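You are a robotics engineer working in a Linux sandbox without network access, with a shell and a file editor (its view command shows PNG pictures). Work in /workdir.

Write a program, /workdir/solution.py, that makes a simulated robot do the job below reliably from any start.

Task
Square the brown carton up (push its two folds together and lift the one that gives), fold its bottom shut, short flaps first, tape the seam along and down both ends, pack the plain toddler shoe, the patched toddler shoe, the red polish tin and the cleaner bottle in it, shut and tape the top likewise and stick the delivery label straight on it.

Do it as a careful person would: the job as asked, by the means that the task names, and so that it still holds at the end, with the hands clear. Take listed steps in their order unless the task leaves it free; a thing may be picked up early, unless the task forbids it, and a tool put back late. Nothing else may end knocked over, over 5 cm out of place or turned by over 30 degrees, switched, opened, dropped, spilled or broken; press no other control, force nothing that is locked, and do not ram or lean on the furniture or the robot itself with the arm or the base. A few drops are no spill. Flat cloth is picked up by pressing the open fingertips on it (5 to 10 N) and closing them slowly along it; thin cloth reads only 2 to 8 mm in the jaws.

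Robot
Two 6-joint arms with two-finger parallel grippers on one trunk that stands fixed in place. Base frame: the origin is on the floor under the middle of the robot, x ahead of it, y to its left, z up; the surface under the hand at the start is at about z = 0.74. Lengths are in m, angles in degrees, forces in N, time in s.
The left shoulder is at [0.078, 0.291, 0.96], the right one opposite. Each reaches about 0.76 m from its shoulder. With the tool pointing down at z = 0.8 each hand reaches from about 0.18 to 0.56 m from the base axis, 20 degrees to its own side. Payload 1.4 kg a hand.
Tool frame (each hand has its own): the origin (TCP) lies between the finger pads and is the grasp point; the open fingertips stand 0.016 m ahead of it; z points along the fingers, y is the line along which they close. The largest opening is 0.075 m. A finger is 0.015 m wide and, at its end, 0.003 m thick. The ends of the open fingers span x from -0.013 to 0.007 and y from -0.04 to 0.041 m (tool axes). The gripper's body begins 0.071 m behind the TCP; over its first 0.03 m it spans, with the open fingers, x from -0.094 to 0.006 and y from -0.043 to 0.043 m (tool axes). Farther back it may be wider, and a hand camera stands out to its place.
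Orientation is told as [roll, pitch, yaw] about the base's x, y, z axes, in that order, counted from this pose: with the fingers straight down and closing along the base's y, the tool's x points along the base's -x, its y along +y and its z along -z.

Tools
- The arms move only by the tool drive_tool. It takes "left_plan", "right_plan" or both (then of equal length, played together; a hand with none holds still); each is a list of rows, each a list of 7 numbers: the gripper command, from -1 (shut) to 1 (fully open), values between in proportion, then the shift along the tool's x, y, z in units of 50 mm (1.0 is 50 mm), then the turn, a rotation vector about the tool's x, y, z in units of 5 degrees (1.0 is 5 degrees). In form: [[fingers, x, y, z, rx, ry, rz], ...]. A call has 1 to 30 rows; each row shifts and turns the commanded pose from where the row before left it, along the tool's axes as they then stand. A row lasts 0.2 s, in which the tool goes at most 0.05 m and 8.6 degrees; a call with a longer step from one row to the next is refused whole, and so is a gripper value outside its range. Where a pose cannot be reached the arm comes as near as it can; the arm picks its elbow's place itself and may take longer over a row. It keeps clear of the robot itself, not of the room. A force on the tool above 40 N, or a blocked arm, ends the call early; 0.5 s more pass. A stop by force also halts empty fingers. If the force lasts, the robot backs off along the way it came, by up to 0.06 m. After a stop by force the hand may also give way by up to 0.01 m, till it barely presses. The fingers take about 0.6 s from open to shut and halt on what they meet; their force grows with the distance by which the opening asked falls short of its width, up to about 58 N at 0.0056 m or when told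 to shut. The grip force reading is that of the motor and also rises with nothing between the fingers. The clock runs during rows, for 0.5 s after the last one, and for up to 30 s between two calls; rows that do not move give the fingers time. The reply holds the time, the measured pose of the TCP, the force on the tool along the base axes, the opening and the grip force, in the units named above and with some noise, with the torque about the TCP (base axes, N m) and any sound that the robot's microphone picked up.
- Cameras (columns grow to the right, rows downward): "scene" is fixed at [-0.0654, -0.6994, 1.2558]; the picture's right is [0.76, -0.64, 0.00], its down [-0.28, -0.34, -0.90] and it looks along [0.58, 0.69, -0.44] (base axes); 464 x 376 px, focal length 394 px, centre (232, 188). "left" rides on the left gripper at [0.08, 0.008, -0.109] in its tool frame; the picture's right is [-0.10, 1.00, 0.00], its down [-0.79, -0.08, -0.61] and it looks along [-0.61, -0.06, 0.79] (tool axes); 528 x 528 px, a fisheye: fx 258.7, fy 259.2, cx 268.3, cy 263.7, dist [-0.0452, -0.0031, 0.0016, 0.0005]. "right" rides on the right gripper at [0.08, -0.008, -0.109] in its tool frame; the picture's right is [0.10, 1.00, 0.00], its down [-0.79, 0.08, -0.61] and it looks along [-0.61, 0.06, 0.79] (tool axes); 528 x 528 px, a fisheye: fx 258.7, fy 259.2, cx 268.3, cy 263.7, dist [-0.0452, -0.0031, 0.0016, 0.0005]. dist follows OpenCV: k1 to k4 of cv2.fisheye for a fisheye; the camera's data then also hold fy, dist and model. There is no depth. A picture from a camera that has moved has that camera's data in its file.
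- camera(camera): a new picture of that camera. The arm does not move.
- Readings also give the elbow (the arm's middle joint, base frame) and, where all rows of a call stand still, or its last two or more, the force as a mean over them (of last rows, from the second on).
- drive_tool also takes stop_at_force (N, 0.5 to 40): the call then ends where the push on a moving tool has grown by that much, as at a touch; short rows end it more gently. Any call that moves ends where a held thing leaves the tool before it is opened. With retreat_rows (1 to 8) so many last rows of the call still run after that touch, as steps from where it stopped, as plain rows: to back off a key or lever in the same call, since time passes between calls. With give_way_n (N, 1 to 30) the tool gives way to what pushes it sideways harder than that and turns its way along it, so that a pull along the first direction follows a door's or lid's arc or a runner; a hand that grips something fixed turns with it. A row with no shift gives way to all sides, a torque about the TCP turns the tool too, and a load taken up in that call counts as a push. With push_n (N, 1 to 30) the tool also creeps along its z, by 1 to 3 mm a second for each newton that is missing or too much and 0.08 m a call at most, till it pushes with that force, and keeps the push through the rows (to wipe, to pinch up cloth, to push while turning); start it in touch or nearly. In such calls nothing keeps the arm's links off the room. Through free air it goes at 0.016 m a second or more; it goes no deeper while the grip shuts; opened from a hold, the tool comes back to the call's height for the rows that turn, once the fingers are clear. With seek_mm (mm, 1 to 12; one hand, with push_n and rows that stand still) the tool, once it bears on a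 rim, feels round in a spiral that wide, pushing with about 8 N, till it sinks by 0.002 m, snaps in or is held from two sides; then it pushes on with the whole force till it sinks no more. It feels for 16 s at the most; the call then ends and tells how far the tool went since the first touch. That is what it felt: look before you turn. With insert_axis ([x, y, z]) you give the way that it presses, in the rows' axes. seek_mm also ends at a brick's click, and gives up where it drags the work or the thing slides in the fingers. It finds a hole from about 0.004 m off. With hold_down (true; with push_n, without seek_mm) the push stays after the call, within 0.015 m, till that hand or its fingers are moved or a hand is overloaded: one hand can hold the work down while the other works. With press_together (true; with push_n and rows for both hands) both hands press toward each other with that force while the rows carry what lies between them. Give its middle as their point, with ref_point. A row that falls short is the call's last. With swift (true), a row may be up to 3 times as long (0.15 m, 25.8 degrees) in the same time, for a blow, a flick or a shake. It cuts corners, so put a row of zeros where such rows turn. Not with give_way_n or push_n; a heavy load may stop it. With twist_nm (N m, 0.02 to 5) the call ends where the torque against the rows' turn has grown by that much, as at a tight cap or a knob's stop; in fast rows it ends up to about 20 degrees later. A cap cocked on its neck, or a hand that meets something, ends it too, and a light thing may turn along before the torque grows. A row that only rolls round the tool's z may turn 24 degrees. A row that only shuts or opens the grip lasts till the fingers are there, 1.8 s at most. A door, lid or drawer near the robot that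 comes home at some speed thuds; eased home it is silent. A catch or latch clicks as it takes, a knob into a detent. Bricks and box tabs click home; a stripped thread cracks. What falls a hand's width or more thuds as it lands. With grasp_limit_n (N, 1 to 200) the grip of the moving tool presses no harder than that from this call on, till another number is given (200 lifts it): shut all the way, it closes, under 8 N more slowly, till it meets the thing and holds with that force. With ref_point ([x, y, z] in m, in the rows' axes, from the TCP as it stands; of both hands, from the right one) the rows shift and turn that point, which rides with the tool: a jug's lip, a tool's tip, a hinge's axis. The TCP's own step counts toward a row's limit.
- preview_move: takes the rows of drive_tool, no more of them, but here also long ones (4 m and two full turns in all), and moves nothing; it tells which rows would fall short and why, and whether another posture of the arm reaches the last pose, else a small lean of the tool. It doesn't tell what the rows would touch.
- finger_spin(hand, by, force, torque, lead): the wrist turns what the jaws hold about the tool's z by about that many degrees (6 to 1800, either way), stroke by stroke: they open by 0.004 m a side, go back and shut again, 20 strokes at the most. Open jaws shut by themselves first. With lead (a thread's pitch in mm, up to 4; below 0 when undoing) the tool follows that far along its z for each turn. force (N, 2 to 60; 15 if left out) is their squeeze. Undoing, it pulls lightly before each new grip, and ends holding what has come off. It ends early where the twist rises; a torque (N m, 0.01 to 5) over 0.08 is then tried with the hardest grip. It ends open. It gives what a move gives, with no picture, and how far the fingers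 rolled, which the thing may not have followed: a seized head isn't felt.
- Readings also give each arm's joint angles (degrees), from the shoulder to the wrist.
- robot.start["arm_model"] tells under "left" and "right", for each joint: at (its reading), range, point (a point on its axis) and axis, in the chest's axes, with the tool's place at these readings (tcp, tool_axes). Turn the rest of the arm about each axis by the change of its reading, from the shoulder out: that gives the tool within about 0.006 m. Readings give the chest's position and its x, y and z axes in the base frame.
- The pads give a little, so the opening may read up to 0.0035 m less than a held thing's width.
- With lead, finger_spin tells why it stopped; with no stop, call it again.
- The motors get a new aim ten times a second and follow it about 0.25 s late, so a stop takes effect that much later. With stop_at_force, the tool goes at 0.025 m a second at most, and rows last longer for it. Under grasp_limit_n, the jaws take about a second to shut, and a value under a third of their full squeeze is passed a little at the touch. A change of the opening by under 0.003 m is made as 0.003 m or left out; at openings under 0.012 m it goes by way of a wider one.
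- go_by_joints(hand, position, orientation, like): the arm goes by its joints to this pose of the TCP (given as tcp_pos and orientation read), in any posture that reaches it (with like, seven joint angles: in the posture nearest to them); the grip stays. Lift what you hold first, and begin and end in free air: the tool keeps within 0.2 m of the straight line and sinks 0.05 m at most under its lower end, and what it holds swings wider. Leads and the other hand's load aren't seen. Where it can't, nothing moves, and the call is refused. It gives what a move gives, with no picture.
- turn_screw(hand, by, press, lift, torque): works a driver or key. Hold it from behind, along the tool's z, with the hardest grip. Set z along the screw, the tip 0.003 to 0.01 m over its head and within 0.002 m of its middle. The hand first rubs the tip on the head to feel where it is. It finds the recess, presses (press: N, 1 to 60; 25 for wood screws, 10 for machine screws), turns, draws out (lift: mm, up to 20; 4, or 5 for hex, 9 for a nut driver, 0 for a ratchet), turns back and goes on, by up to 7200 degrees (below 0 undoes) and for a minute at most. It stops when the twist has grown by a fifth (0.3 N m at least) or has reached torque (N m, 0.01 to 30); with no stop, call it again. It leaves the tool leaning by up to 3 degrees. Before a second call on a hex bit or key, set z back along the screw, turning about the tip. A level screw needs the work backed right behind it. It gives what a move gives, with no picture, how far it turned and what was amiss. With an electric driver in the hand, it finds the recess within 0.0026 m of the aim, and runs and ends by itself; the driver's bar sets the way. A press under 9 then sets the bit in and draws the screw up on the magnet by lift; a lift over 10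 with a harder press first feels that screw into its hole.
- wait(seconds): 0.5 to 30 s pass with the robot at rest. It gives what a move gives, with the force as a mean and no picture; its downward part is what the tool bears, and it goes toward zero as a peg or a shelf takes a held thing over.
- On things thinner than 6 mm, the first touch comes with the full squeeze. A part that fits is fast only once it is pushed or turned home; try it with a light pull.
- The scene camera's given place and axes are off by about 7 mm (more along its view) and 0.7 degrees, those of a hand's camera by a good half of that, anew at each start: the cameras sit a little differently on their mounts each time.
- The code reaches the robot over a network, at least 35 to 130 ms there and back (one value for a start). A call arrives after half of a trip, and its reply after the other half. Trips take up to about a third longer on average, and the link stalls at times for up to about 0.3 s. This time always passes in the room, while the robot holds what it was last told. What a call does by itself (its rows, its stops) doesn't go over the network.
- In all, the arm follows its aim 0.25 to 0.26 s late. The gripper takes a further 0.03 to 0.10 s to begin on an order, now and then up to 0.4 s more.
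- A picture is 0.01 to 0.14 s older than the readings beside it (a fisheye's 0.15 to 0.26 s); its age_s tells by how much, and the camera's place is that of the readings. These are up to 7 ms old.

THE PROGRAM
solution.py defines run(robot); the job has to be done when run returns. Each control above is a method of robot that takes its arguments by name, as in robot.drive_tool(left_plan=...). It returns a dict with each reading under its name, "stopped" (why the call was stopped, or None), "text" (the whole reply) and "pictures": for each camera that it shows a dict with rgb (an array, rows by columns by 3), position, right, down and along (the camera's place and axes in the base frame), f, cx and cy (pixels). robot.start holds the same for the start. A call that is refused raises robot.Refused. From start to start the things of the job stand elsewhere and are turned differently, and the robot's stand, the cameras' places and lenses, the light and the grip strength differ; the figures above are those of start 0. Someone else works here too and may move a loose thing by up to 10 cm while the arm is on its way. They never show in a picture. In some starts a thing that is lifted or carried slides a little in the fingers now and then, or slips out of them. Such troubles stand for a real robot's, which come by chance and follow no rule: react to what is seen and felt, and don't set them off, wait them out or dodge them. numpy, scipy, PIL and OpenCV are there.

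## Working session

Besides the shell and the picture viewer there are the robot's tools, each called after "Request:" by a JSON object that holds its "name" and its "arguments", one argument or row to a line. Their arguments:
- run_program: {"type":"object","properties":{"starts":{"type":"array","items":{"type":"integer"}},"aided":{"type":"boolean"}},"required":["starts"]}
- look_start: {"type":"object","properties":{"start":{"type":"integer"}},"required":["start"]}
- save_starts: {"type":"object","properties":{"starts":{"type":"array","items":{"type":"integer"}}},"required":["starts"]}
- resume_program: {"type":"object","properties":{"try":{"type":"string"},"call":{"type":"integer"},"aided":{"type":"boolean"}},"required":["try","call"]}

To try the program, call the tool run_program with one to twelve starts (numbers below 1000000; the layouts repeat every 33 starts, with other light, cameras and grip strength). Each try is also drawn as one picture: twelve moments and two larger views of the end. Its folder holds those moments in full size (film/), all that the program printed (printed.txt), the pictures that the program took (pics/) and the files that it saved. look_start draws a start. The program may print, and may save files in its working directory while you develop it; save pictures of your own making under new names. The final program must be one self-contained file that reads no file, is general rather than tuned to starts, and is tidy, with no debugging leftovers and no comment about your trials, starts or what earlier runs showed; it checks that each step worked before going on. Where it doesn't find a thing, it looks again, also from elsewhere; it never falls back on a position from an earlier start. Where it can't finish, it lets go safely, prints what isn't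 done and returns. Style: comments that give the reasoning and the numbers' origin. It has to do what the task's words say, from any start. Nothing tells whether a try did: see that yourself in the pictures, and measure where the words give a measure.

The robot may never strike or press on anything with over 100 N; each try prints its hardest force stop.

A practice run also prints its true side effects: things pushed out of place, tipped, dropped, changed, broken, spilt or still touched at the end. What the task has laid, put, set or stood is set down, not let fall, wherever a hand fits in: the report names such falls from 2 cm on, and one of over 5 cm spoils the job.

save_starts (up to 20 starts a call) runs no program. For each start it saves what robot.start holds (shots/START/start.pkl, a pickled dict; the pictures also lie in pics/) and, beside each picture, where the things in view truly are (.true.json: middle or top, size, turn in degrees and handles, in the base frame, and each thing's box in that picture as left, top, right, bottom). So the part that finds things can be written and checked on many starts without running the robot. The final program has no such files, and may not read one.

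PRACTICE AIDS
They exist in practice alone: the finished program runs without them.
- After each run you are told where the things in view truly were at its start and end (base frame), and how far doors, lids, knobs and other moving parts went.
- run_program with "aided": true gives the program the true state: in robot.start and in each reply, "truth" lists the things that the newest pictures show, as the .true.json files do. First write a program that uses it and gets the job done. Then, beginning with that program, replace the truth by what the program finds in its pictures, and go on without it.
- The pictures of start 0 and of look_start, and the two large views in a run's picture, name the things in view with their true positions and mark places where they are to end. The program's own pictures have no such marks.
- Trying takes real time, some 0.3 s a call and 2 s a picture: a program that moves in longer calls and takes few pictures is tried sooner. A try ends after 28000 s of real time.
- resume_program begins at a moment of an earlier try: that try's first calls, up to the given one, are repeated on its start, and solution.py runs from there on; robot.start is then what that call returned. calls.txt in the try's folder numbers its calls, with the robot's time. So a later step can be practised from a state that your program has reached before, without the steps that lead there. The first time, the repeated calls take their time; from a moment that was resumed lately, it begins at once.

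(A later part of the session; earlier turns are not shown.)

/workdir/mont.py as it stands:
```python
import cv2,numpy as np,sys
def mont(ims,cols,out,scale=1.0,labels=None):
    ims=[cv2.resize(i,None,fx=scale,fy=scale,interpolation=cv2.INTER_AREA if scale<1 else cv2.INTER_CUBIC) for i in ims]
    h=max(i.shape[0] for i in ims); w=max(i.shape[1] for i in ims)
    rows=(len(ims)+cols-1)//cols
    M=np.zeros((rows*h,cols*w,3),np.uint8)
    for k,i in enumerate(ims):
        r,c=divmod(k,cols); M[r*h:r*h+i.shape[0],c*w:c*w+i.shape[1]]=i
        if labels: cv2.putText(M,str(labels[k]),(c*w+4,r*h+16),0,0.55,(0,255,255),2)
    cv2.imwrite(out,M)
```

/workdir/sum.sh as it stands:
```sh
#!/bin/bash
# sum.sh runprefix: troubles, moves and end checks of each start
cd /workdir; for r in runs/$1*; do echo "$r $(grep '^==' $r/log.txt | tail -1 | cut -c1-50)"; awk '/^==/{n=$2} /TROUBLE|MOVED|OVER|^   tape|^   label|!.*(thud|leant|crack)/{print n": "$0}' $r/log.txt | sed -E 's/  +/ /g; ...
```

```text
truly, at the start (base frame, m): plain toddler shoe middle [0.284, 0.267, 0.761], turned -91.0 degrees; brown carton inside top [0.377, -0.007, 0.828], turned -112.0 degrees; patched toddler shoe middle [0.301, 0.184, 0.761], turned -95.0 degrees; red polish tin middle [0.274, 0.373, 0.752], turned -22.0 degrees; cleaner bottle middle [0.575, 0.107, 0.784], turned 23.0 degrees; delivery label middle [0.451, 0.276, 0.815], turned -104.0 degrees; brown carton back bottom flap middle [0.269, -0.147, 0.752], turned to 0.0 degrees (shut 90.0, open 0.0); brown carton front bottom flap middle [0.331, 0.011, 0.742], turned to 0.0 degrees (shut 90.0, open 0.0); brown carton left bottom flap middle [0.348, 0.042, 0.749], turned to 0.0 degrees (shut 90.0, open 0.0); brown carton right bottom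 flap middle [0.259, -0.181, 0.745], turned to -0.0 degrees (shut 90.0, open 0.0); label feeder middle [0.477, 0.27, 0.777], turned -104.0 degrees; brown carton back wall middle [0.361, -0.183, 0.752], turned to 178.0 degrees (shut 90.0, open 0.0); brown carton left wall middle [0.436, 0.007, 0.749], turned to 2.0 degrees (shut 90.0, open 0.0); brown carton right wall middle [0.348, -0.216, 0.745], turned to 2.0 degrees (shut 90.0, open 0.0); brown carton back top flap middle [0.452, -0.22, 0.752], turned to 0.0 degrees (shut 90.0, open 0.0); brown carton front top flap middle [0.515, -0.062, 0.742], turned to 0.0 degrees (shut 90.0, open 0.0)
truly, at the end (base frame, m): brown carton middle [0.481, -0.054, 0.797], turned -50.0 degrees; delivery label middle [0.38, -0.132, 0.855], turned -140.0 degrees; brown carton back top flap middle [0.377, -0.133, 0.853], turned to 90.2 degrees (shut 90.0, open 0.0); brown carton right top flap middle [0.464, -0.167, 0.848], turned to 92.1 degrees (shut 90.0, open 0.0); label feeder middle [0.477, 0.27, 0.777], turned -104.0 degrees; brown carton back wall middle [0.344, -0.16, 0.797], turned to 87.9 degrees (shut 90.0, open 0.0); brown carton right wall middle [0.49, -0.201, 0.797], turned to 92.1 degrees (shut 90.0, open 0.0); brown carton front top flap middle [0.448, -0.082, 0.853], turned to 90.3 degrees (shut 90.0, open 0.0); red tape gun middle [0.464, -0.474, 0.769], turned 21.0 degrees
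truly, parts that move: brown carton back bottom flap turns from 90 (shut) to 0 (open) degrees: 0 at the start, -9.8 to 90.3 on the way, 90 at the end; brown carton front bottom flap turns from 90 (shut) to 0 (open) degrees: 0 at the start, -1.9 to 90.3 on the way, 90 at the end; brown carton left bottom flap turns from 90 (shut) to 0 (open) degrees: 0 at the start, 0 to 158.1 on the way, 89.7 at the end; brown carton right bottom flap turns from 90 (shut) to 0 (open) degrees: -0 at the start, -0 to 141.6 on the way, 89.7 at the end; brown carton back wall turns from 90 (shut) to 0 (open) degrees: 178 at the start, 45 to 178 on the way, 87.9 at the end; brown carton left wall turns from 90 (shut) to 0 (open) degrees: 2 at the start, 2 to 135 on the way, 92.1 at the end; brown carton right wall turns from 90 (shut) to 0 (open) degrees: 2 at the start, 2 to 135 on the way, 92.1 at the end; brown carton back top flap turns from 90 (shut) to 0 (open) degrees: 0 at the start, -9.8 to 90.3 on the way, 90.2 at the end

start 38: the program ran to its end; ended at 1348 s after 718 calls; force stops 0; side effects: none; picture: runs/114_start38/film.png
truly, at the start (base frame, m): brown carton middle [0.316, -0.095, 0.742], turned -75.0 degrees; plain toddler shoe middle [0.241, 0.279, 0.761], turned 169.0 degrees; brown carton inside top [0.268, -0.108, 0.828], turned -75.0 degrees; patched toddler shoe middle [0.339, 0.152, 0.761], turned -87.0 degrees; red polish tin middle [0.491, 0.035, 0.752], turned 109.0 degrees; cleaner bottle middle [0.351, 0.262, 0.784], turned -148.0 degrees; delivery label middle [0.508, 0.217, 0.815], turned -92.0 degrees; brown carton left wall middle [0.307, -0.061, 0.749], turned to 2.0 degrees (shut 90.0, open 0.0); brown carton left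 bottom flap middle [0.215, -0.086, 0.749], turned to 0.0 degrees (shut 90.0, open 0.0); brown carton front bottom flap middle [0.221, -0.121, 0.742], turned to 0.0 degrees (shut 90.0, open 0.0); brown carton left top flap middle [0.399, -0.036, 0.749], turned to 0.0 degrees (shut 90.0, open 0.0); brown carton front top flap middle [0.412, -0.069, 0.742], turned to 0.0 degrees (shut 90.0, open 0.0); brown carton back wall middle [0.361, -0.259, 0.752], turned to 178.0 degrees (shut 90.0, open 0.0); brown carton back bottom flap middle [0.266, -0.285, 0.752], turned to 0.0 degrees (shut 90.0, open 0.0); label feeder middle [0.534, 0.217, 0.777], turned -92.0 degrees; brown carton right wall middle [0.37, -0.293, 0.745], turned to 2.0 degrees (shut 90.0, open 0.0)
truly, at the end (base frame, m): brown carton middle [0.498, -0.052, 0.797], turned -48.0 degrees; delivery label middle [0.397, -0.134, 0.855], turned -137.0 degrees; brown carton back top flap middle [0.397, -0.136, 0.853], turned to 90.2 degrees (shut 90.0, open 0.0); brown carton right top flap middle [0.486, -0.166, 0.848], turned to 91.3 degrees (shut 90.0, open 0.0); brown carton back wall middle [0.366, -0.165, 0.797], turned to 87.9 degrees (shut 90.0, open 0.0); brown carton right wall middle [0.514, -0.199, 0.797], turned to 92.1 degrees (shut 90.0, open 0.0); brown carton front top flap middle [0.466, -0.082, 0.853], turned to 90.2 degrees (shut 90.0, open 0.0); label feeder middle [0.534, 0.217, 0.777], turned -92.0 degrees; red tape gun middle [0.445, -0.505, 0.769], turned -2.0 degrees
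truly, parts that move: brown carton left wall turns from 90 (shut) to 0 (open) degrees: 2 at the start, 2 to 135 on the way, 92.1 at the end; brown carton left bottom flap turns from 90 (shut) to 0 (open) degrees: 0 at the start, 0 to 154.5 on the way, 89.7 at the end; brown carton front bottom flap turns from 90 (shut) to 0 (open) degrees: 0 at the start, -2.7 to 90.3 on the way, 90 at the end; brown carton left top flap turns from 90 (shut) to 0 (open) degrees: 0 at the start, 0 to 145.5 on the way, 90 at the end; brown carton front top flap turns from 90 (shut) to 0 (open) degrees: 0 at the start, -10.8 to 90.3 on the way, 90.2 at the end; brown carton back wall turns from 90 (shut) to 0 (open) degrees: 178 at the start, 45 to 178 on the way, 87.9 at the end; brown carton back bottom flap turns from 90 (shut) to 0 (open) degrees: 0 at the start, -10 to 90.3 on the way, 90 at the end; brown carton right wall turns from 90 (shut) to 0 (open) degrees: 2 at the start, 2 to 135 on the way, 92.1 at the end
Trying to stand it bottom up: a move was stopped: a row fell short

start 39: the program ran to its end; ended at 1291 s after 677 calls; force stops 0; side effects: none; picture: runs/114_start39/film.png
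truly, at the start (base frame, m): plain toddler shoe middle [0.451, 0.235, 0.761], turned 72.0 degrees; brown carton inside top [0.457, -0.183, 0.828], turned -72.0 degrees; patched toddler shoe middle [0.362, 0.033, 0.761], turned -75.0 degrees; red polish tin middle [0.523, 0.02, 0.752], turned -91.0 degrees; cleaner bottle middle [0.708, -0.068, 0.784], turned 15.0 degrees; delivery label middle [0.665, 0.073, 0.815], turned -100.0 degrees; brown carton left bottom flap middle [0.403, -0.164, 0.749], turned to 0.0 degrees (shut 90.0, open 0.0); brown carton front bottom flap middle [0.41, -0.198, 0.742], turned to 0.0 degrees (shut 90.0, open 0.0); brown carton left wall middle [0.493, -0.135, 0.749], turned to 2.0 degrees (shut 90.0, open 0.0); brown carton back bottom flap middle [0.461, -0.36, 0.752], turned to 0.0 degrees (shut 90.0, open 0.0); brown carton right bottom flap middle [0.476, -0.392, 0.745], turned to -0.0 degrees (shut 90.0, open 0.0); brown carton left top flap middle [0.584, -0.106, 0.749], turned to 0.0 degrees (shut 90.0, open 0.0); brown carton back wall middle [0.555, -0.33, 0.752], turned to 178.0 degrees (shut 90.0, open 0.0); brown carton front top flap middle [0.598, -0.138, 0.742], turned to 0.0 degrees (shut 90.0, open 0.0); label feeder middle [0.69, 0.068, 0.777], turned -100.0 degrees
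truly, at the end (base frame, m): brown carton middle [0.492, -0.061, 0.797], turned -50.0 degrees; delivery label middle [0.393, -0.139, 0.855], turned -141.0 degrees; brown carton back top flap middle [0.388, -0.14, 0.853], turned to 90.2 degrees (shut 90.0, open 0.0); brown carton right top flap middle [0.475, -0.174, 0.847], turned to 93.4 degrees (shut 90.0, open 0.0); brown carton back wall middle [0.355, -0.168, 0.797], turned to 87.9 degrees (shut 90.0, open 0.0); brown carton right wall middle [0.501, -0.208, 0.797], turned to 92.1 degrees (shut 90.0, open 0.0); brown carton front top flap middle [0.459, -0.089, 0.853], turned to 90.2 degrees (shut 90.0, open 0.0); brown carton left top flap middle [0.372, -0.055, 0.849], turned to 90.0 degrees (shut 90.0, open 0.0)
truly, parts that move: brown carton left bottom flap turns from 90 (shut) to 0 (open) degrees: 0 at the start, 0 to 154.1 on the way, 89.7 at the end; brown carton front bottom flap turns from 90 (shut) to 0 (open) degrees: 0 at the start, -2 to 90.3 on the way, 90 at the end; brown carton left wall turns from 90 (shut) to 0 (open) degrees: 2 at the start, 2 to 135 on the way, 92.1 at the end; brown carton back bottom flap turns from 90 (shut) to 0 (open) degrees: 0 at the start, -10.1 to 90.4 on the way, 90 at the end; brown carton right bottom flap turns from 90 (shut) to 0 (open) degrees: -0 at the start, -0 to 148.6 on the way, 89.7 at the end; brown carton left top flap turns from 90 (shut) to 0 (open) degrees: 0 at the start, 0 to 144.1 on the way, 90 at the end; brown carton back wall turns from 90 (shut) to 0 (open) degrees: 178 at the start, 45 to 178 on the way, 87.9 at the end; brown carton front top flap turns from 90 (shut) to 0 (open) degrees: 0 at the start, -11 to 90.3 on the way, 90.2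 at the end

start 40: the program ran to its end; ended at 1294 s after 683 calls; force stops 0; side effects: none; picture: runs/114_start40/film.png
truly, at the start (base frame, m): brown carton middle [0.341, -0.132, 0.742], turned -103.0 degrees; plain toddler shoe middle [0.297, 0.27, 0.761], turned -32.0 degrees; brown carton inside top [0.292, -0.122, 0.828], turned -103.0 degrees; patched toddler shoe middle [0.231, 0.091, 0.761], turned 64.0 degrees; red polish tin middle [0.563, 0.111, 0.752], turned 117.0 degrees; cleaner bottle middle [0.456, 0.102, 0.784], turned -172.0 degrees; delivery label middle [0.43, 0.252, 0.815], turned -107.0 degrees; brown carton left wall middle [0.348, -0.098, 0.749], turned to 2.0 degrees (shut 90.0, open 0.0); brown carton left bottom flap middle [0.256, -0.077, 0.749], turned to 0.0 degrees (shut 90.0, open 0.0); brown carton front bottom flap middle [0.244, -0.111, 0.742], turned to 0.0 degrees (shut 90.0, open 0.0); brown carton left top flap middle [0.441, -0.119, 0.749], turned to 0.0 degrees (shut 90.0, open 0.0); label feeder middle [0.455, 0.245, 0.777], turned -107.0 degrees; brown carton front top flap middle [0.437, -0.154, 0.742], turned to 0.0 degrees (shut 90.0, open 0.0); brown carton back wall middle [0.304, -0.298, 0.752], turned to 178.0 degrees (shut 90.0, open 0.0); brown carton back bottom flap middle [0.207, -0.276, 0.752], turned to 0.0 degrees (shut 90.0, open 0.0); brown carton right wall middle [0.296, -0.333, 0.745], turned to 2.0 degrees (shut 90.0, open 0.0)
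truly, at the end (base frame, m): brown carton middle [0.488, -0.06, 0.797], turned -50.0 degrees; delivery label middle [0.385, -0.137, 0.855], turned -141.0 degrees; brown carton back top flap middle [0.384, -0.138, 0.853], turned to 90.2 degrees (shut 90.0, open 0.0); brown carton right top flap middle [0.471, -0.173, 0.848], turned to 91.6 degrees (shut 90.0, open 0.0); label feeder middle [0.455, 0.245, 0.777], turned -107.0 degrees; brown carton back wall middle [0.351, -0.166, 0.797], turned to 87.9 degrees (shut 90.0, open 0.0); brown carton right wall middle [0.497, -0.207, 0.797], turned to 92.1 degrees (shut 90.0, open 0.0); brown carton front top flap middle [0.455, -0.088, 0.853], turned to 90.2 degrees (shut 90.0, open 0.0); red tape gun middle [0.447, -0.491, 0.769], turned 9.0 degrees
truly, parts that move: brown carton left wall turns from 90 (shut) to 0 (open) degrees: 2 at the start, 2 to 135 on the way, 92.1 at the end; brown carton left bottom flap turns from 90 (shut) to 0 (open) degrees: 0 at the start, 0 to 156.5 on the way, 89.7 at the end; brown carton front bottom flap turns from 90 (shut) to 0 (open) degrees: 0 at the start, -1.6 to 90.3 on the way, 90.1 at the end; brown carton left top flap turns from 90 (shut) to 0 (open) degrees: 0 at the start, 0 to 145.6 on the way, 90 at the end; brown carton front top flap turns from 90 (shut) to 0 (open) degrees: 0 at the start, -11.3 to 90.3 on the way, 90.2 at the end; brown carton back wall turns from 90 (shut) to 0 (open) degrees: 178 at the start, 45 to 178 on the way, 87.9 at the end; brown carton back bottom flap turns from 90 (shut) to 0 (open) degrees: 0 at the start, -9.9 to 90.4 on the way, 90 at the end; brown carton right wall turns from 90 (shut) to 0 (open) degrees: 2 at the start, 2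 to 135 on the way, 92.1 at the end

start 41: the program ran to its end; ended at 1346 s after 706 calls; force stops 0; side effects: none; picture: runs/114_start41/film.png
truly, at the start (base frame, m): plain toddler shoe middle [0.439, 0.116, 0.761], turned 84.0 degrees; brown carton inside top [0.451, -0.216, 0.828], turned -85.0 degrees; patched toddler shoe middle [0.449, -0.005, 0.761], turned 106.0 degrees; red polish tin middle [0.44, 0.25, 0.752], turned 178.0 degrees; cleaner bottle middle [0.695, -0.108, 0.784], turned 86.0 degrees; delivery label middle [0.642, 0.147, 0.815], turned -90.0 degrees; brown carton left bottom flap middle [0.403, -0.185, 0.749], turned to 0.0 degrees (shut 90.0, open 0.0); brown carton front bottom flap middle [0.402, -0.22, 0.742], turned to 0.0 degrees (shut 90.0, open 0.0); brown carton left wall middle [0.497, -0.176, 0.749], turned to 2.0 degrees (shut 90.0, open 0.0); brown carton back bottom flap middle [0.418, -0.389, 0.752], turned to 0.0 degrees (shut 90.0, open 0.0); brown carton left top flap middle [0.592, -0.167, 0.749], turned to 0.0 degrees (shut 90.0, open 0.0); brown carton right bottom flap middle [0.425, -0.424, 0.745], turned to -0.0 degrees (shut 90.0, open 0.0); brown carton back wall middle [0.516, -0.38, 0.752], turned to 178.0 degrees (shut 90.0, open 0.0); brown carton right wall middle [0.52, -0.415, 0.745], turned to 2.0 degrees (shut 90.0, open 0.0)
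truly, at the end (base frame, m): brown carton middle [0.486, -0.059, 0.797], turned -48.0 degrees; delivery label middle [0.387, -0.142, 0.855], turned -138.0 degrees; brown carton back top flap middle [0.385, -0.141, 0.853], turned to 90.2 degrees (shut 90.0, open 0.0); brown carton right top flap middle [0.473, -0.172, 0.848], turned to 91.9 degrees (shut 90.0, open 0.0); brown carton back wall middle [0.353, -0.17, 0.797], turned to 87.9 degrees (shut 90.0, open 0.0); brown carton front top flap middle [0.454, -0.088, 0.853], turned to 90.3 degrees (shut 90.0, open 0.0); brown carton right wall middle [0.501, -0.205, 0.797], turned to 92.1 degrees (shut 90.0, open 0.0); brown carton left top flap middle [0.365, -0.057, 0.849], turned to 90.0 degrees (shut 90.0, open 0.0)
truly, parts that move: brown carton left bottom flap turns from 90 (shut) to 0 (open) degrees: 0 at the start, 0 to 156.5 on the way, 89.7 at the end; brown carton front bottom flap turns from 90 (shut) to 0 (open) degrees: 0 at the start, -1.9 to 90.3 on the way, 90 at the end; brown carton left wall turns from 90 (shut) to 0 (open) degrees: 2 at the start, 2 to 135 on the way, 92.1 at the end; brown carton back bottom flap turns from 90 (shut) to 0 (open) degrees: 0 at the start, -10.5 to 90.3 on the way, 90 at the end; brown carton left top flap turns from 90 (shut) to 0 (open) degrees: 0 at the start, 0 to 144.9 on the way, 90 at the end; brown carton right bottom flap turns from 90 (shut) to 0 (open) degrees: -0 at the start, -0 to 144.3 on the way, 89.7 at the end; brown carton back wall turns from 90 (shut) to 0 (open) degrees: 178 at the start, 45 to 178 on the way, 87.9 at the end; brown carton right wall turns from 90 (shut) to 0 (open) degrees: 2 at the start, 2 to 135 on the way, 92.1 at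 the end

start 43: the program ran to its end; ended at 1523 s after 837 calls; force stops 0; side effects: none; picture: runs/114_start43/film.png
truly, at the start (base frame, m): plain toddler shoe middle [0.375, 0.256, 0.761], turned 65.0 degrees; brown carton inside top [0.334, -0.113, 0.828], turned -93.0 degrees; patched toddler shoe middle [0.353, 0.08, 0.761], turned -116.0 degrees; red polish tin middle [0.59, 0.047, 0.752], turned -175.0 degrees; cleaner bottle middle [0.519, 0.032, 0.784], turned 79.0 degrees; delivery label middle [0.575, 0.168, 0.815], turned -99.0 degrees; brown carton front bottom flap middle [0.285, -0.11, 0.742], turned to 0.0 degrees (shut 90.0, open 0.0); brown carton left bottom flap middle [0.29, -0.075, 0.749], turned to 0.0 degrees (shut 90.0, open 0.0); brown carton left wall middle [0.385, -0.08, 0.749], turned to 2.0 degrees (shut 90.0, open 0.0); brown carton back bottom flap middle [0.275, -0.28, 0.752], turned to 0.0 degrees (shut 90.0, open 0.0); brown carton back wall middle [0.374, -0.285, 0.752], turned to 178.0 degrees (shut 90.0, open 0.0); brown carton right bottom flap middle [0.277, -0.315, 0.745], turned to -0.0 degrees (shut 90.0, open 0.0); brown carton right wall middle [0.372, -0.32, 0.745], turned to 2.0 degrees (shut 90.0, open 0.0); brown carton left top flap middle [0.48, -0.085, 0.749], turned to 0.0 degrees (shut 90.0, open 0.0); brown carton front top flap middle [0.482, -0.121, 0.742], turned to 0.0 degrees (shut 90.0, open 0.0); brown carton back top flap middle [0.473, -0.29, 0.752], turned to 0.0 degrees (shut 90.0, open 0.0)
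truly, at the end (base frame, m): brown carton middle [0.495, -0.061, 0.797], turned -51.0 degrees; delivery label middle [0.39, -0.138, 0.855], turned -142.0 degrees; brown carton back top flap middle [0.39, -0.139, 0.853], turned to 90.2 degrees (shut 90.0, open 0.0); brown carton right top flap middle [0.477, -0.174, 0.849], turned to 90.0 degrees (shut 90.0, open 0.0); brown carton back wall middle [0.357, -0.167, 0.797], turned to 87.9 degrees (shut 90.0, open 0.0); brown carton right wall middle [0.503, -0.208, 0.797], turned to 92.1 degrees (shut 90.0, open 0.0); brown carton front top flap middle [0.462, -0.089, 0.853], turned to 90.2 degrees (shut 90.0, open 0.0)
truly, parts that move: brown carton front bottom flap turns from 90 (shut) to 0 (open) degrees: 0 at the start, -2.3 to 90.3 on the way, 90 at the end; brown carton left bottom flap turns from 90 (shut) to 0 (open) degrees: 0 at the start, 0 to 152.9 on the way, 89.7 at the end; brown carton left wall turns from 90 (shut) to 0 (open) degrees: 2 at the start, 2 to 135 on the way, 92.1 at the end; brown carton back bottom flap turns from 90 (shut) to 0 (open) degrees: 0 at the start, -10 to 90.3 on the way, 90 at the end; brown carton back wall turns from 90 (shut) to 0 (open) degrees: 178 at the start, 45 to 178 on the way, 87.9 at the end; brown carton right bottom flap turns from 90 (shut) to 0 (open) degrees: -0 at the start, -0 to 147.6 on the way, 89.8 at the end; brown carton right wall turns from 90 (shut) to 0 (open) degrees: 2 at the start, 2 to 135 on the way, 92.1 at the end; brown carton left top flap turns from 90 (shut) to 0 (open) degrees: 0 at the start, 0 to 147.4 on the way, 89.9 at the end
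Trying to pack the patched shoe: a move was stopped: stopped in row 4 (right hand): the held thing left the tool; the commanded pose is now the measured one
Trying to pack the patched shoe: a move was stopped: stopped in row 13 (right hand): the held thing left the tool; the commanded pose is now the measured one
Trying to pack the patched shoe: the right hand cannot reach [ 0.475 -0.085  0.828]

start 44: the program ran to its end; ended at 1331 s after 712 calls; force stops 0; side effects: none; picture: runs/114_start44/film.png
truly, at the start (base frame, m): plain toddler shoe middle [0.418, 0.232, 0.761], turned -57.0 degrees; brown carton inside top [0.435, -0.189, 0.828], turned -104.0 degrees; patched toddler shoe middle [0.401, 0.076, 0.761], turned -87.0 degrees; red polish tin middle [0.701, 0.036, 0.752], turned 1.0 degrees; cleaner bottle middle [0.57, -0.019, 0.784], turned 56.0 degrees; delivery label middle [0.579, 0.157, 0.815], turned -68.0 degrees; brown carton left bottom flap middle [0.4, -0.145, 0.749], turned to 0.0 degrees (shut 90.0, open 0.0); brown carton front bottom flap middle [0.388, -0.178, 0.742], turned to 0.0 degrees (shut 90.0, open 0.0); brown carton left wall middle [0.492, -0.167, 0.749], turned to 2.0 degrees (shut 90.0, open 0.0); brown carton back bottom flap middle [0.348, -0.343, 0.752], turned to 0.0 degrees (shut 90.0, open 0.0); brown carton right bottom flap middle [0.343, -0.378, 0.745], turned to -0.0 degrees (shut 90.0, open 0.0); brown carton back wall middle [0.444, -0.366, 0.752], turned to 178.0 degrees (shut 90.0, open 0.0); brown carton left top flap middle [0.584, -0.189, 0.749], turned to 0.0 degrees (shut 90.0, open 0.0); brown carton right wall middle [0.436, -0.4, 0.745], turned to 2.0 degrees (shut 90.0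, open 0.0); label feeder middle [0.603, 0.166, 0.777], turned -68.0 degrees; brown carton back top flap middle [0.54, -0.389, 0.752], turned to 0.0 degrees (shut 90.0, open 0.0)
truly, at the end (base frame, m): brown carton middle [0.497, -0.057, 0.797], turned -50.0 degrees; delivery label middle [0.394, -0.135, 0.855], turned -141.0 degrees; brown carton back top flap middle [0.394, -0.136, 0.853], turned to 90.2 degrees (shut 90.0, open 0.0); brown carton right top flap middle [0.481, -0.17, 0.847], turned to 92.5 degrees (shut 90.0, open 0.0); brown carton back wall middle [0.361, -0.164, 0.797], turned to 88.0 degrees (shut 90.0, open 0.0); brown carton front top flap middle [0.464, -0.085, 0.853], turned to 90.3 degrees (shut 90.0, open 0.0); brown carton right wall middle [0.507, -0.204, 0.797], turned to 92.0 degrees (shut 90.0, open 0.0); brown carton left top flap middle [0.377, -0.051, 0.849], turned to 90.0 degrees (shut 90.0, open 0.0)
truly, parts that move: brown carton left bottom flap turns from 90 (shut) to 0 (open) degrees: 0 at the start, 0 to 156.7 on the way, 89.7 at the end; brown carton front bottom flap turns from 90 (shut) to 0 (open) degrees: 0 at the start, -1.9 to 90.3 on the way, 90 at the end; brown carton left wall turns from 90 (shut) to 0 (open) degrees: 2 at the start, 2 to 135 on the way, 92 at the end; brown carton back bottom flap turns from 90 (shut) to 0 (open) degrees: 0 at the start, -10.2 to 90.3 on the way, 90 at the end; brown carton right bottom flap turns from 90 (shut) to 0 (open) degrees: -0 at the start, -0 to 145.5 on the way, 89.7 at the end; brown carton back wall turns from 90 (shut) to 0 (open) degrees: 178 at the start, 45 to 178 on the way, 88 at the end; brown carton left top flap turns from 90 (shut) to 0 (open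) degrees: 0 at the start, 0 to 144.9 on the way, 90 at the end; brown carton right wall turns from 90 (shut) to 0 (open) degrees: 2 at the start, 2 to 135 on the way, 92 at the end

start 45: the program ran to its end; ended at 1457 s after 781 calls; force stops 0; side effects: none; picture: runs/114_start45/film.png
truly, at the start (base frame, m): plain toddler shoe middle [0.249, 0.17, 0.761], turned 179.0 degrees; brown carton inside top [0.314, -0.171, 0.828], turned -96.0 degrees; patched toddler shoe middle [0.303, 0.008, 0.761], turned 94.0 degrees; red polish tin middle [0.496, -0.017, 0.752], turned 92.0 degrees; cleaner bottle middle [0.345, 0.098, 0.784], turned 117.0 degrees; delivery label middle [0.482, 0.123, 0.815], turned -68.0 degrees; brown carton left bottom flap middle [0.273, -0.131, 0.749], turned to 0.0 degrees (shut 90.0, open 0.0); brown carton front bottom flap middle [0.265, -0.165, 0.742], turned to 0.0 degrees (shut 90.0, open 0.0); brown carton left wall middle [0.367, -0.141, 0.749], turned to 2.0 degrees (shut 90.0, open 0.0); brown carton left top flap middle [0.461, -0.151, 0.749], turned to 0.0 degrees (shut 90.0, open 0.0); brown carton back bottom flap middle [0.246, -0.334, 0.752], turned to 0.0 degrees (shut 90.0, open 0.0); brown carton front top flap middle [0.461, -0.187, 0.742], turned to 0.0 degrees (shut 90.0, open 0.0); brown carton back wall middle [0.345, -0.345, 0.752], turned to 178.0 degrees (shut 90.0, open 0.0); brown carton right bottom flap middle [0.246, -0.369, 0.745], turned to -0.0 degrees (shut 90.0, open 0.0); brown carton right wall middle [0.341, -0.38, 0.745], turned to 2.0 degrees (shut 90.0, open 0.0); label feeder middle [0.506, 0.133, 0.777], turned -68.0 degrees
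truly, at the end (base frame, m): brown carton middle [0.503, -0.043, 0.797], turned -46.0 degrees; delivery label middle [0.405, -0.128, 0.855], turned -137.0 degrees; brown carton back top flap middle [0.405, -0.129, 0.853], turned to 90.2 degrees (shut 90.0, open 0.0); brown carton right top flap middle [0.494, -0.157, 0.846], turned to 93.6 degrees (shut 90.0, open 0.0); brown carton back wall middle [0.374, -0.159, 0.797], turned to 88.0 degrees (shut 90.0, open 0.0); brown carton front top flap middle [0.472, -0.073, 0.853], turned to 90.2 degrees (shut 90.0, open 0.0); brown carton right wall middle [0.523, -0.189, 0.797], turned to 92.0 degrees (shut 90.0, open 0.0)
truly, parts that move: brown carton left bottom flap turns from 90 (shut) to 0 (open) degrees: 0 at the start, 0 to 153.4 on the way, 89.7 at the end; brown carton front bottom flap turns from 90 (shut) to 0 (open) degrees: 0 at the start, -1.7 to 90.3 on the way, 90.1 at the end; brown carton left wall turns from 90 (shut) to 0 (open) degrees: 2 at the start, 2 to 135 on the way, 92 at the end; brown carton left top flap turns from 90 (shut) to 0 (open) degrees: 0 at the start, 0 to 145.8 on the way, 90 at the end; brown carton back bottom flap turns from 90 (shut) to 0 (open) degrees: 0 at the start, -10 to 90.3 on the way, 90 at the end; brown carton front top flap turns from 90 (shut) to 0 (open) degrees: 0 at the start, -10.6 to 90.3 on the way, 90.2 at the end; brown carton back wall turns from 90 (shut) to 0 (open) degrees: 178 at the start, 45 to 178 on the way, 88 at the end; brown carton right bottom flap turns from 90 (shut) to 0 (open) degrees: -0 at the start, -0 to 146.2 on the way, 89.7 at the end
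Trying to tape the top: the tape does not stick
Trying to tape the top: the gun has slipped in the fingers

start 46: the program ran to its end; ended at 1575 s after 824 calls; force stops 0; side effects: none; picture: runs/114_start46/film.png
truly, at the start (base frame, m): brown carton middle [0.405, -0.21, 0.742], turned -74.0 degrees; plain toddler shoe middle [0.334, 0.185, 0.761], turned 31.0 degrees; brown carton inside top [0.357, -0.224, 0.828], turned -74.0 degrees; patched toddler shoe middle [0.286, 0.026, 0.761], turned 81.0 degrees; red polish tin middle [0.417, -0.013, 0.752], turned -92.0 degrees; cleaner bottle middle [0.495, 0.037, 0.784], turned -173.0 degrees; delivery label middle [0.499, 0.145, 0.815], turned -74.0 degrees; brown carton left bottom flap middle [0.304, -0.202, 0.749], turned to 0.0 degrees (shut 90.0, open 0.0); brown carton front bottom flap middle [0.31, -0.237, 0.742], turned to 0.0 degrees (shut 90.0, open 0.0); brown carton left wall middle [0.396, -0.176, 0.749], turned to 2.0 degrees (shut 90.0, open 0.0); brown carton left top flap middle [0.487, -0.151, 0.749], turned to 0.0 degrees (shut 90.0, open 0.0); brown carton front top flap middle [0.5, -0.184, 0.742], turned to 0.0 degrees (shut 90.0, open 0.0); brown carton back bottom flap middle [0.355, -0.4, 0.752], turned to 0.0 degrees (shut 90.0, open 0.0); label feeder middle [0.524, 0.152, 0.777], turned -74.0 degrees; brown carton back wall middle [0.451, -0.374, 0.752], turned to 178.0 degrees (shut 90.0, open 0.0); brown carton right bottom flap middle [0.369, -0.433, 0.745], turned to -0.0 degrees (shut 90.0, open 0.0)
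truly, at the end (base frame, m): brown carton middle [0.488, -0.052, 0.797], turned -47.0 degrees; brown carton inside top [0.425, -0.11, 0.748], turned -47.0 degrees; delivery label middle [0.391, -0.134, 0.855], turned -138.0 degrees; brown carton back top flap middle [0.388, -0.135, 0.853], turned to 90.2 degrees (shut 90.0, open 0.0); brown carton right top flap middle [0.477, -0.165, 0.848], turned to 92.1 degrees (shut 90.0, open 0.0); brown carton back wall middle [0.356, -0.164, 0.797], turned to 87.9 degrees (shut 90.0, open 0.0); brown carton right wall middle [0.505, -0.198, 0.797], turned to 92.1 degrees (shut 90.0, open 0.0); brown carton front top flap middle [0.457, -0.081, 0.853], turned to 90.2 degrees (shut 90.0, open 0.0)
truly, parts that move: brown carton left bottom flap turns from 90 (shut) to 0 (open) degrees: 0 at the start, 0 to 153.2 on the way, 89.7 at the end; brown carton front bottom flap turns from 90 (shut) to 0 (open) degrees: 0 at the start, -2.5 to 90.3 on the way, 90 at the end; brown carton left wall turns from 90 (shut) to 0 (open) degrees: 2 at the start, 2 to 135 on the way, 92.1 at the end; brown carton left top flap turns from 90 (shut) to 0 (open) degrees: 0 at the start, 0 to 145.7 on the way, 90 at the end; brown carton front top flap turns from 90 (shut) to 0 (open) degrees: 0 at the start, -11.6 to 90.3 on the way, 90.2 at the end; brown carton back bottom flap turns from 90 (shut) to 0 (open) degrees: 0 at the start, -10.3 to 90.3 on the way, 90 at the end; brown carton back wall turns from 90 (shut) to 0 (open) degrees: 178 at the start, 45 to 178 on the way, 87.9 at the end; brown carton right bottom flap turns from 90 (shut) to 0 (open) degrees: -0 at the start, -0 to 148.2 on the way, 89.7 at the end
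Trying to square the carton up: the carton does not look as it should
```

```bash
cd /workdir && W=200 ./sum.sh 114
```

```text
runs/114_start33 == 28 take the hands away  call 698 t1320 cpu49
10: tape 4 11 {'rip': 17, 'snap': 1} True 
23: tape 4 11 {'rip': 17, 'snap': 1} True 
26: label 
runs/114_start34 == 28 take the hands away  call 918 t1740 cpu51
2: TROUBLE a move was stopped: stopped in row 4 (left hand): the held thing left the tool | _play < move < take < carry < put_goods_aside
10: tape 4 10 {'rip': 14, 'snap': 1} False 
10: TROUBLE the strip of tape is not whole | tape
10: tape 4 11 {'rip': 17, 'snap': 1} True 
23: tape 4 10 {'rip': 14, 'snap': 1} False 
23: TROUBLE the strip of tape is not whole | tape
23: tape 4 11 {'rip': 19, 'snap': 3} True 
26: label 
runs/114_start35 == 28 take the hands away  call 675 t1256 cpu49
10: tape 4 11 {'rip': 17, 'snap': 1} True 
23: tape 4 11 {'rip': 17, 'snap': 1} True 
26: label 
runs/114_start37 == 28 take the hands away  call 707 t1298 cpu54
4: OVER right joint 3 2.1 [ .429 -.164 .898]
10: tape 4 11 {'rip': 17, 'snap': 1} True 
23: tape 4 11 {'rip': 17, 'snap': 1} True 
26: label 
runs/114_start38 == 28 take the hands away  call 717 t1345 cpu57
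5: TROUBLE a move was stopped: a row fell short | _play < move < travel < stand_up
10: tape 4 11 {'rip': 17, 'snap': 1} True 
23: tape 4 11 {'rip': 17, 'snap': 1} True 
26: label 
runs/114_start39 == 28 take the hands away  call 676 t1288 cpu44
10: tape 4 11 {'rip': 17, 'snap': 1} True 
23: tape 4 11 {'rip': 17, 'snap': 1} True 
26: label 
runs/114_start40 == 28 take the hands away  call 682 t1291 cpu48
10: tape 4 11 {'rip': 17, 'snap': 1} True 
23: tape 4 11 {'rip': 17, 'snap': 1} True 
26: label 
runs/114_start41 == 28 take the hands away  call 705 t1343 cpu46
10: tape 4 11 {'rip': 17, 'snap': 1} True 
23: tape 4 11 {'rip': 17, 'snap': 1} True 
26: label 
runs/114_start43 == 28 take the hands away  call 836 t1520 cpu51
10: tape 4 12 {'rip': 18, 'snap': 1} True 
15: TROUBLE a move was stopped: stopped in row 4 (right hand): the held thing left the tool | _play < move < take < pack
15: #451 !heard: thud !stopped in row 13 (right hand): the held thing left the tool
15: TROUBLE a move was stopped: stopped in row 13 (right hand): the held thing left the tool | _play < move < travel < pack
15: OVER right joint 3 2.5 [ .474 -.085 .835]
15: OVER right joint 3 6.5 [ .474 -.085 .835]
15: TROUBLE the right hand cannot reach [ .475 -.085 .828] | _command < _command < move < take < pack
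23: tape 4 11 {'rip': 17, 'snap': 1} True 
26: label 
runs/114_start44 == 28 take the hands away  call 711 t1328 cpu50
10: tape 4 11 {'rip': 17, 'snap': 1} True 
23: tape 4 11 {'rip': 17, 'snap': 1} True 
26: label 
runs/114_start45 == 28 take the hands away  call 780 t1454 cpu53
10: tape 4 11 {'rip': 17, 'snap': 1} True 
23: TROUBLE the tape does not stick | tape
23: TROUBLE the gun has slipped in the fingers | check_gun < tape
23: tape 4 11 {'rip': 17, 'snap': 1} True 
26: label 
runs/114_start46 == 28 take the hands away  call 823 t1572 cpu60
4: TROUBLE the carton does not look as it should | locate_carton < square_up
10: tape 4 11 {'rip': 17, 'snap': 1} True 
23: tape 4 11 {'rip': 17, 'snap': 1} True 
26: label 
```

```bash
cd /workdir && ls runs/114_start34 runs/114_start34/film | tr '\n' ' ' | cut -c1-900; cat lg.sh ctx.sh show.py
```

```text
runs/114_start34: calls.txt film film.png fit_062_gun.pkl fit_067_gun.pkl fit_080_patched_shoe.pkl fit_085_patched_shoe.pkl fit_097_tin.pkl fit_102_tin.pkl fit_120_tin.pkl fit_123_tin.pkl fit_128_tin.pkl fit_142_carton.pkl fit_153_carton.pkl fit_184_carton.pkl fit_200_carton.pkl fit_222_carton.pkl fit_238_carton.pkl fit_267_carton.pkl fit_270_gun.pkl fit_275_gun.pkl fit_283_held_gun.pkl fit_336_carton.pkl fit_365_carton.pkl fit_368_gun.pkl fit_373_gun.pkl fit_381_held_gun.pkl fit_427_carton.pkl fit_443_carton.pkl fit_459_carton.pkl fit_463_plain_shoe.pkl fit_468_plain_shoe.pkl fit_485_carton.pkl fit_488_plain_shoe.pkl fit_493_plain_shoe.pkl fit_504_packed_plain_shoe.pkl fit_508_patched_shoe.pkl fit_513_patched_shoe.pkl fit_529_carton.pkl fit_532_patched_shoe.pkl fit_537_patched_shoe.pkl fit_548_packed_patched_shoe.pkl fit_554_carton.pkl fit_557_tin.pkl fit_562_tin.pkl fit_573_packed_tin.
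#!/bin/bash
# lg.sh [run] [first step] [last step]: compact log; A=1 shows every call
r=$(ls -d runs/${1:-}* | tail -n 1); echo $r
awk -v a=${2:-0} -v b=${3:-99} '/^==/{n=$2} n>=a&&n<=b' $r/log.txt | { [ -n "$A" ] && cat || grep -vE '^#[0-9]+( [LR]\[[^!]*| cam [a-z]+ *|)$'; } | sed -E 's/  +/ /g; s/heard: //; s/\b0\././g' | grep -vE "${X:-^zzz}" | cut -c1-${W:-190}
#!/bin/bash
# ctx.sh run pattern [lines before] [after]: the calls round the first match
cd /workdir; r=$(ls -d runs/$1* | tail -1); grep -vE "^#[0-9]+ cam" $r/log.txt | grep -m1 -B${3:-6} -A${4:-0} -E "$2" | sed -E 's/  +/ /g; s/\b0\././g; s/; the commanded pose is now the measured one//; s/\(the readings are from after the stop\)//; s/out of reach, approached as far as the arm can//' | cut -c1-${W:-230}; echo
import sys,glob,os
from mont import *
# show.py run [pattern|indices...] 
run=sorted(glob.glob('runs/*'+sys.argv[1]+'*'))[-1] if sys.argv[1]!='-' else max(glob.glob('runs/*'),key=os.path.getmtime)
fs=[f for f in sorted(glob.glob(run+'/pics/*.png')) if not os.path.basename(f).startswith('000')]
a=sys.argv[2:]
cols=int(a[0]) if a else 4; sc=float(a[1]) if len(a)>1 else 0.8
if len(a)>2:
    if a[2] in('scene','left','right'): fs=[f for f in fs if a[2] in f]; a=a[1:]
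    if len(a)>2: fs=eval('fs['+a[2]+']') if ':' in a[2] else [fs[int(i)] for i in a[2].split(',')]
print(run,len(fs))
mont([cv2.imread(f) for f in fs],cols,'v/m1.png',sc,[os.path.basename(f)[:-4] for f in fs])
```

```bash
cd /workdir && grep -n -E "^==|^   R |tape|gun in hand|TROUBLE|snap" runs/114_start34/log.txt | awk '/== 10/{c++} c==1' | head -60 | cut -c1-170
```

```text
296:== 10 tape the bottom  call 267 t482 cpu28
313:   gun in hand [0.001 5.   ] q0.89
316:   R [-132, -50] (102, 2.5) -> [-132, -1, -49] {}
318:   R [-132, -50] (102, 7) -> [-128, 0, -49] {'rip': 1}
320:   R [-132, -24] (102, 7, -1) -> [-128, -1, -24] {'rip': 2}
322:   R [-132, -18] (102, 5.5, -1) -> [-129, -1, -17] {'rip': 3}
324:   R [-132, -13] (102, 5.5, -1) -> [-129, -2, -12] {'rip': 3}
326:   R [-132, -8] (102, 5.5, -1) -> [-129, -2, -7] {'rip': 3}
328:   R [-132, -3] (102, 5.5, -1) -> [-129, -2, -2] {'rip': 3}
330:   R [-132, 2] (102, 5.5, -1) -> [-124, -2, 7] {'rip': 4}
332:   R [-132, 7] (102, 5.5, -1) -> [-91, 9, 14] {'rip': 4}
334:   R [-87, 14] (92, 1, 9) -> [-78, 3, 12] {'rip': 6}
342:   R [87, 12] (48, 1, 8) -> [94, -1, 8] {'rip': 14}
344:   R [97, 8] (45, 1, 7) -> [102, -4, 8] {'rip': 14}
346:   R [102, 8] (45, 1, 7) -> [107, -3, 8] {'rip': 14}
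348:   R [107, 8] (45, 1, 7) -> [112, -3, 8] {'rip': 14}
350:   R [112, 8] (45, 1, 7) -> [117, -3, 8] {'rip': 14}
352:   R [117, 8] (45, 1, 7) -> [122, -3, 8] {'rip': 14}
354:   R [122, 8] (45, 1, 7) -> [127, -3, 8] {'rip': 14}
356:   R [127, 8] (45, 1, 7) -> [144, 4, -12] {'rip': 14}
358:   R [144, -18] (37,) -> [147, -5, -18] {'rip': 14}
360:   R [144, -18] (36, -2.5) -> [139, -1, -15] {'rip': 14}
362:   R [139, -18] (35, -3) -> [138, -1, -16] {'rip': 14}
364:   R [138, -18] (35, -7) -> [135, -1, -15] {'rip': 14}
366:   R [138, -56] (35, -7, 1) -> [135, -2, -54] {'rip': 14}
367:#313 R[286,54,1064] F[-2,5,-8] o22 e[-10,14,-10] !heard: snap
368:   R [138, -56] (54, -5) -> [137, -5, -51] {'rip': 14, 'snap': 1}
370:   R [175, -51] (50,) -> [178, -5, -50] {'rip': 14, 'snap': 1}
371:   tape 4 10 {'rip': 14, 'snap': 1} False 
374:TROUBLE the strip of tape is not whole | tape
395:== 8 have the tape gun ready  call 336 t626 cpu30
396:== 9 fold the long bottom flaps  call 336 t626 cpu30
```

```bash
cd /workdir && f(){ awk -v s=$2 -v k=$3 '/^==/{n=$2; if(n==s)c++} n==s&&c==k' runs/$1/log.txt | grep -E "^   R |gun in hand|snap" | sed -E 's/  +/ /g; s/.rip.: //; s/, / /g' | tail -n +${4:-1} | cut -c1-110; echo; }; f 114_start34 10 2 8; f 114_start34 23 1 8;  f 114_start34 23 2; f 114_start33 10 1 8
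```

```text
 R [-131 -3] (102 5.5 -1) -> [-128 0 -5] {3}
 R [-131 2] (102 5.5 -1) -> [-123 -1 6] {4}
 R [-131 7] (102 5.5 -1) -> [-89 10 13] {4}
 R [-86 13] (92 1 9) -> [-82 4 10] {5}
 R [88 10] (48 1 8) -> [91 -1 7] {14}
 R [98 7] (45 1 7) -> [100 -2 7] {14}
 R [103 7] (45 1 7) -> [106 -2 7] {15}
 R [108 7] (45 1 7) -> [109 -3 7] {15}
 R [113 7] (45 1 7) -> [115 -2 7] {15}
 R [118 7] (45 1 7) -> [119 -2 7] {15}
 R [123 7] (45 1 7) -> [123 -2 7] {15}
 R [128 7] (45 1 7) -> [143 3 -12] {15}
 R [143 -19] (37,) -> [143 -3 -20] {15}
 R [143 -19] (36 -2.5) -> [138 0 -18] {15}
 R [138 -19] (35 -3) -> [137 -2 -19] {15}
 R [137 -19] (35 -7) -> [134 -2 -18] {16}
 R [137 -57] (35 -7 1) -> [134 -3 -56] {17}
#411 R[285,52,1061] F[-5,6,-4] o22 e[-10,15,-10] !heard: snap
 R [137 -57] (54 -5) -> [136 -6 -54] {17 'snap': 1}
 R [174 -52] (50,) -> [175 -4 -50] {17 'snap': 1}
 tape 4 11 {17 'snap': 1} True 

 R [-133 -3] (102 5.5 -1) -> [-130 -1 -5] {3}
 R [-133 2] (102 5.5 -1) -> [-125 -3 6] {4}
 R [-133 7] (102 5.5 -1) -> [-95 7 14] {4}
 R [-88 14] (92 1 9) -> [-83 2 11] {5}
 R [86 11] (48 1 8) -> [88 -3 8] {14}
 R [96 8] (45 1 7) -> [96 -4 8] {14}
 R [101 8] (45 1 7) -> [100 -4 8] {14}
 R [106 8] (45 1 7) -> [106 -4 8] {14}
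 R [111 8] (45 1 7) -> [111 -4 8] {14}
 R [116 8] (45 1 7) -> [116 -5 7] {14}
 R [121 8] (45 1 7) -> [121 -5 7] {14}
 R [126 8] (45 1 7) -> [141 2 -14] {14}
 R [141 -18] (37,) -> [141 -4 -22] {14}
 R [141 -18] (36 -2.5) -> [137 -2 -19] {14}
 R [137 -18] (35 -3) -> [135 -3 -20] {14}
 R [135 -18] (35 -7) -> [133 -3 -19] {14}
 R [135 -56] (35 -7 1) -> [133 -4 -57] {14}
#742 R[283,65,978] F[-5,6,-3] o22 e[-8,15,-8] !heard: snap
 R [135 -56] (54 -5) -> [135 -7 -54] {14 'snap': 1}
 R [172 -51] (50,) -> [174 -6 -52] {14 'snap': 1}
 tape 4 10 {14 'snap': 1} False 

 gun in hand [0.001 1.5 ] q0.86
 R [-132 -50] (102 2.5) -> [-131 -1 -50] {}
 R [-131 -50] (102 7) -> [-128 -2 -50] {1}
 R [-131 -24] (102 7 -1) -> [-128 -2 -25] {2}
 R [-131 -18] (102 5.5 -1) -> [-129 -3 -20] {2}
 R [-131 -13] (102 5.5 -1) -> [-129 -3 -15] {3}
 R [-131 -8] (102 5.5 -1) -> [-129 -3 -10] {3}
 R [-131 -3] (102 5.5 -1) -> [-129 -3 -5] {3}
 R [-131 2] (102 5.5 -1) -> [-124 -4 5] {4}
 R [-131 7] (102 5.5 -1) -> [-90 7 13] {4}
 R [-86 13] (92 1 9) -> [-81 0 10] {5}
 R [88 10] (48 1 8) -> [90 -4 6] {14}
 R [98 6] (45 1 7) -> [98 -7 6] {14}
 R [103 6] (45 1 7) -> [103 -6 7] {15}
 R [108 6] (45 1 7) -> [108 -6 6] {15}
 R [113 6] (45 1 7) -> [112 -6 6] {15}
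 R [118 6] (45 1 7) -> [117 -6 6] {15}
 R [123 6] (45 1 7) -> [123 -6 6] {15}
 R [128 6] (45 1 7) -> [143 3 -16] {15}
 R [143 -20] (37,) -> [143 -5 -24] {15}
 R [143 -20] (36 -2.5) -> [137 -3 -22] {15}
 R [137 -20] (35 -3) -> [136 -4 -23] {15}
 R [136 -20] (35 -7) -> [133 -4 -22] {16}
 R [136 -58] (35 -7 1) -> [133 -5 -59] {17}
#840 R[279,54,975] F[-5,6,-5] o22 e[-7,15,-13] !heard: snap rip snap rip snap
 R [136 -58] (54 -5) -> [135 -9 -57] {19 'snap': 3}
 R [173 -53] (50,) -> [173 -6 -56] {19 'snap': 3}
 tape 4 11 {19 'snap': 3} True 

 R [-132 -3] (102 5.5 -1) -> [-130 0 -3] {3}
 R [-132 2] (102 5.5 -1) -> [-125 -1 6] {4}
 R [-132 7] (102 5.5 -1) -> [-91 11 13] {4}
 R [-87 13] (92 1 9) -> [-79 6 11] {6}
 R [87 11] (48 1 8) -> [88 0 9] {14}
 R [97 9] (45 1 7) -> [97 -1 9] {14}
 R [102 9] (45 1 7) -> [101 -1 9] {14}
 R [107 9] (45 1 7) -> [106 -1 9] {15}
 R [112 9] (45 1 7) -> [111 -1 9] {15}
 R [117 9] (45 1 7) -> [116 0 9] {15}
 R [122 9] (45 1 7) -> [122 0 9] {15}
 R [127 9] (45 1 7) -> [139 5 -8] {15}
 R [139 -17] (37,) -> [141 -2 -18] {15}
 R [139 -17] (36 -2.5) -> [136 -1 -17] {15}
 R [136 -17] (35 -3) -> [135 -2 -18] {15}
 R [135 -17] (35 -7) -> [132 -2 -16] {16}
 R [135 -55] (35 -7 1) -> [132 -2 -55] {17}
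#269 R[287,56,1076] F[-4,5,-4] o22 e[-9,14,-7] !heard: snap
 R [135 -55] (54 -5) -> [134 -5 -51] {17 'snap': 1}
 R [172 -50] (50,) -> [171 -3 -49] {17 'snap': 1}
 tape 4 11 {17 'snap': 1} True 
```

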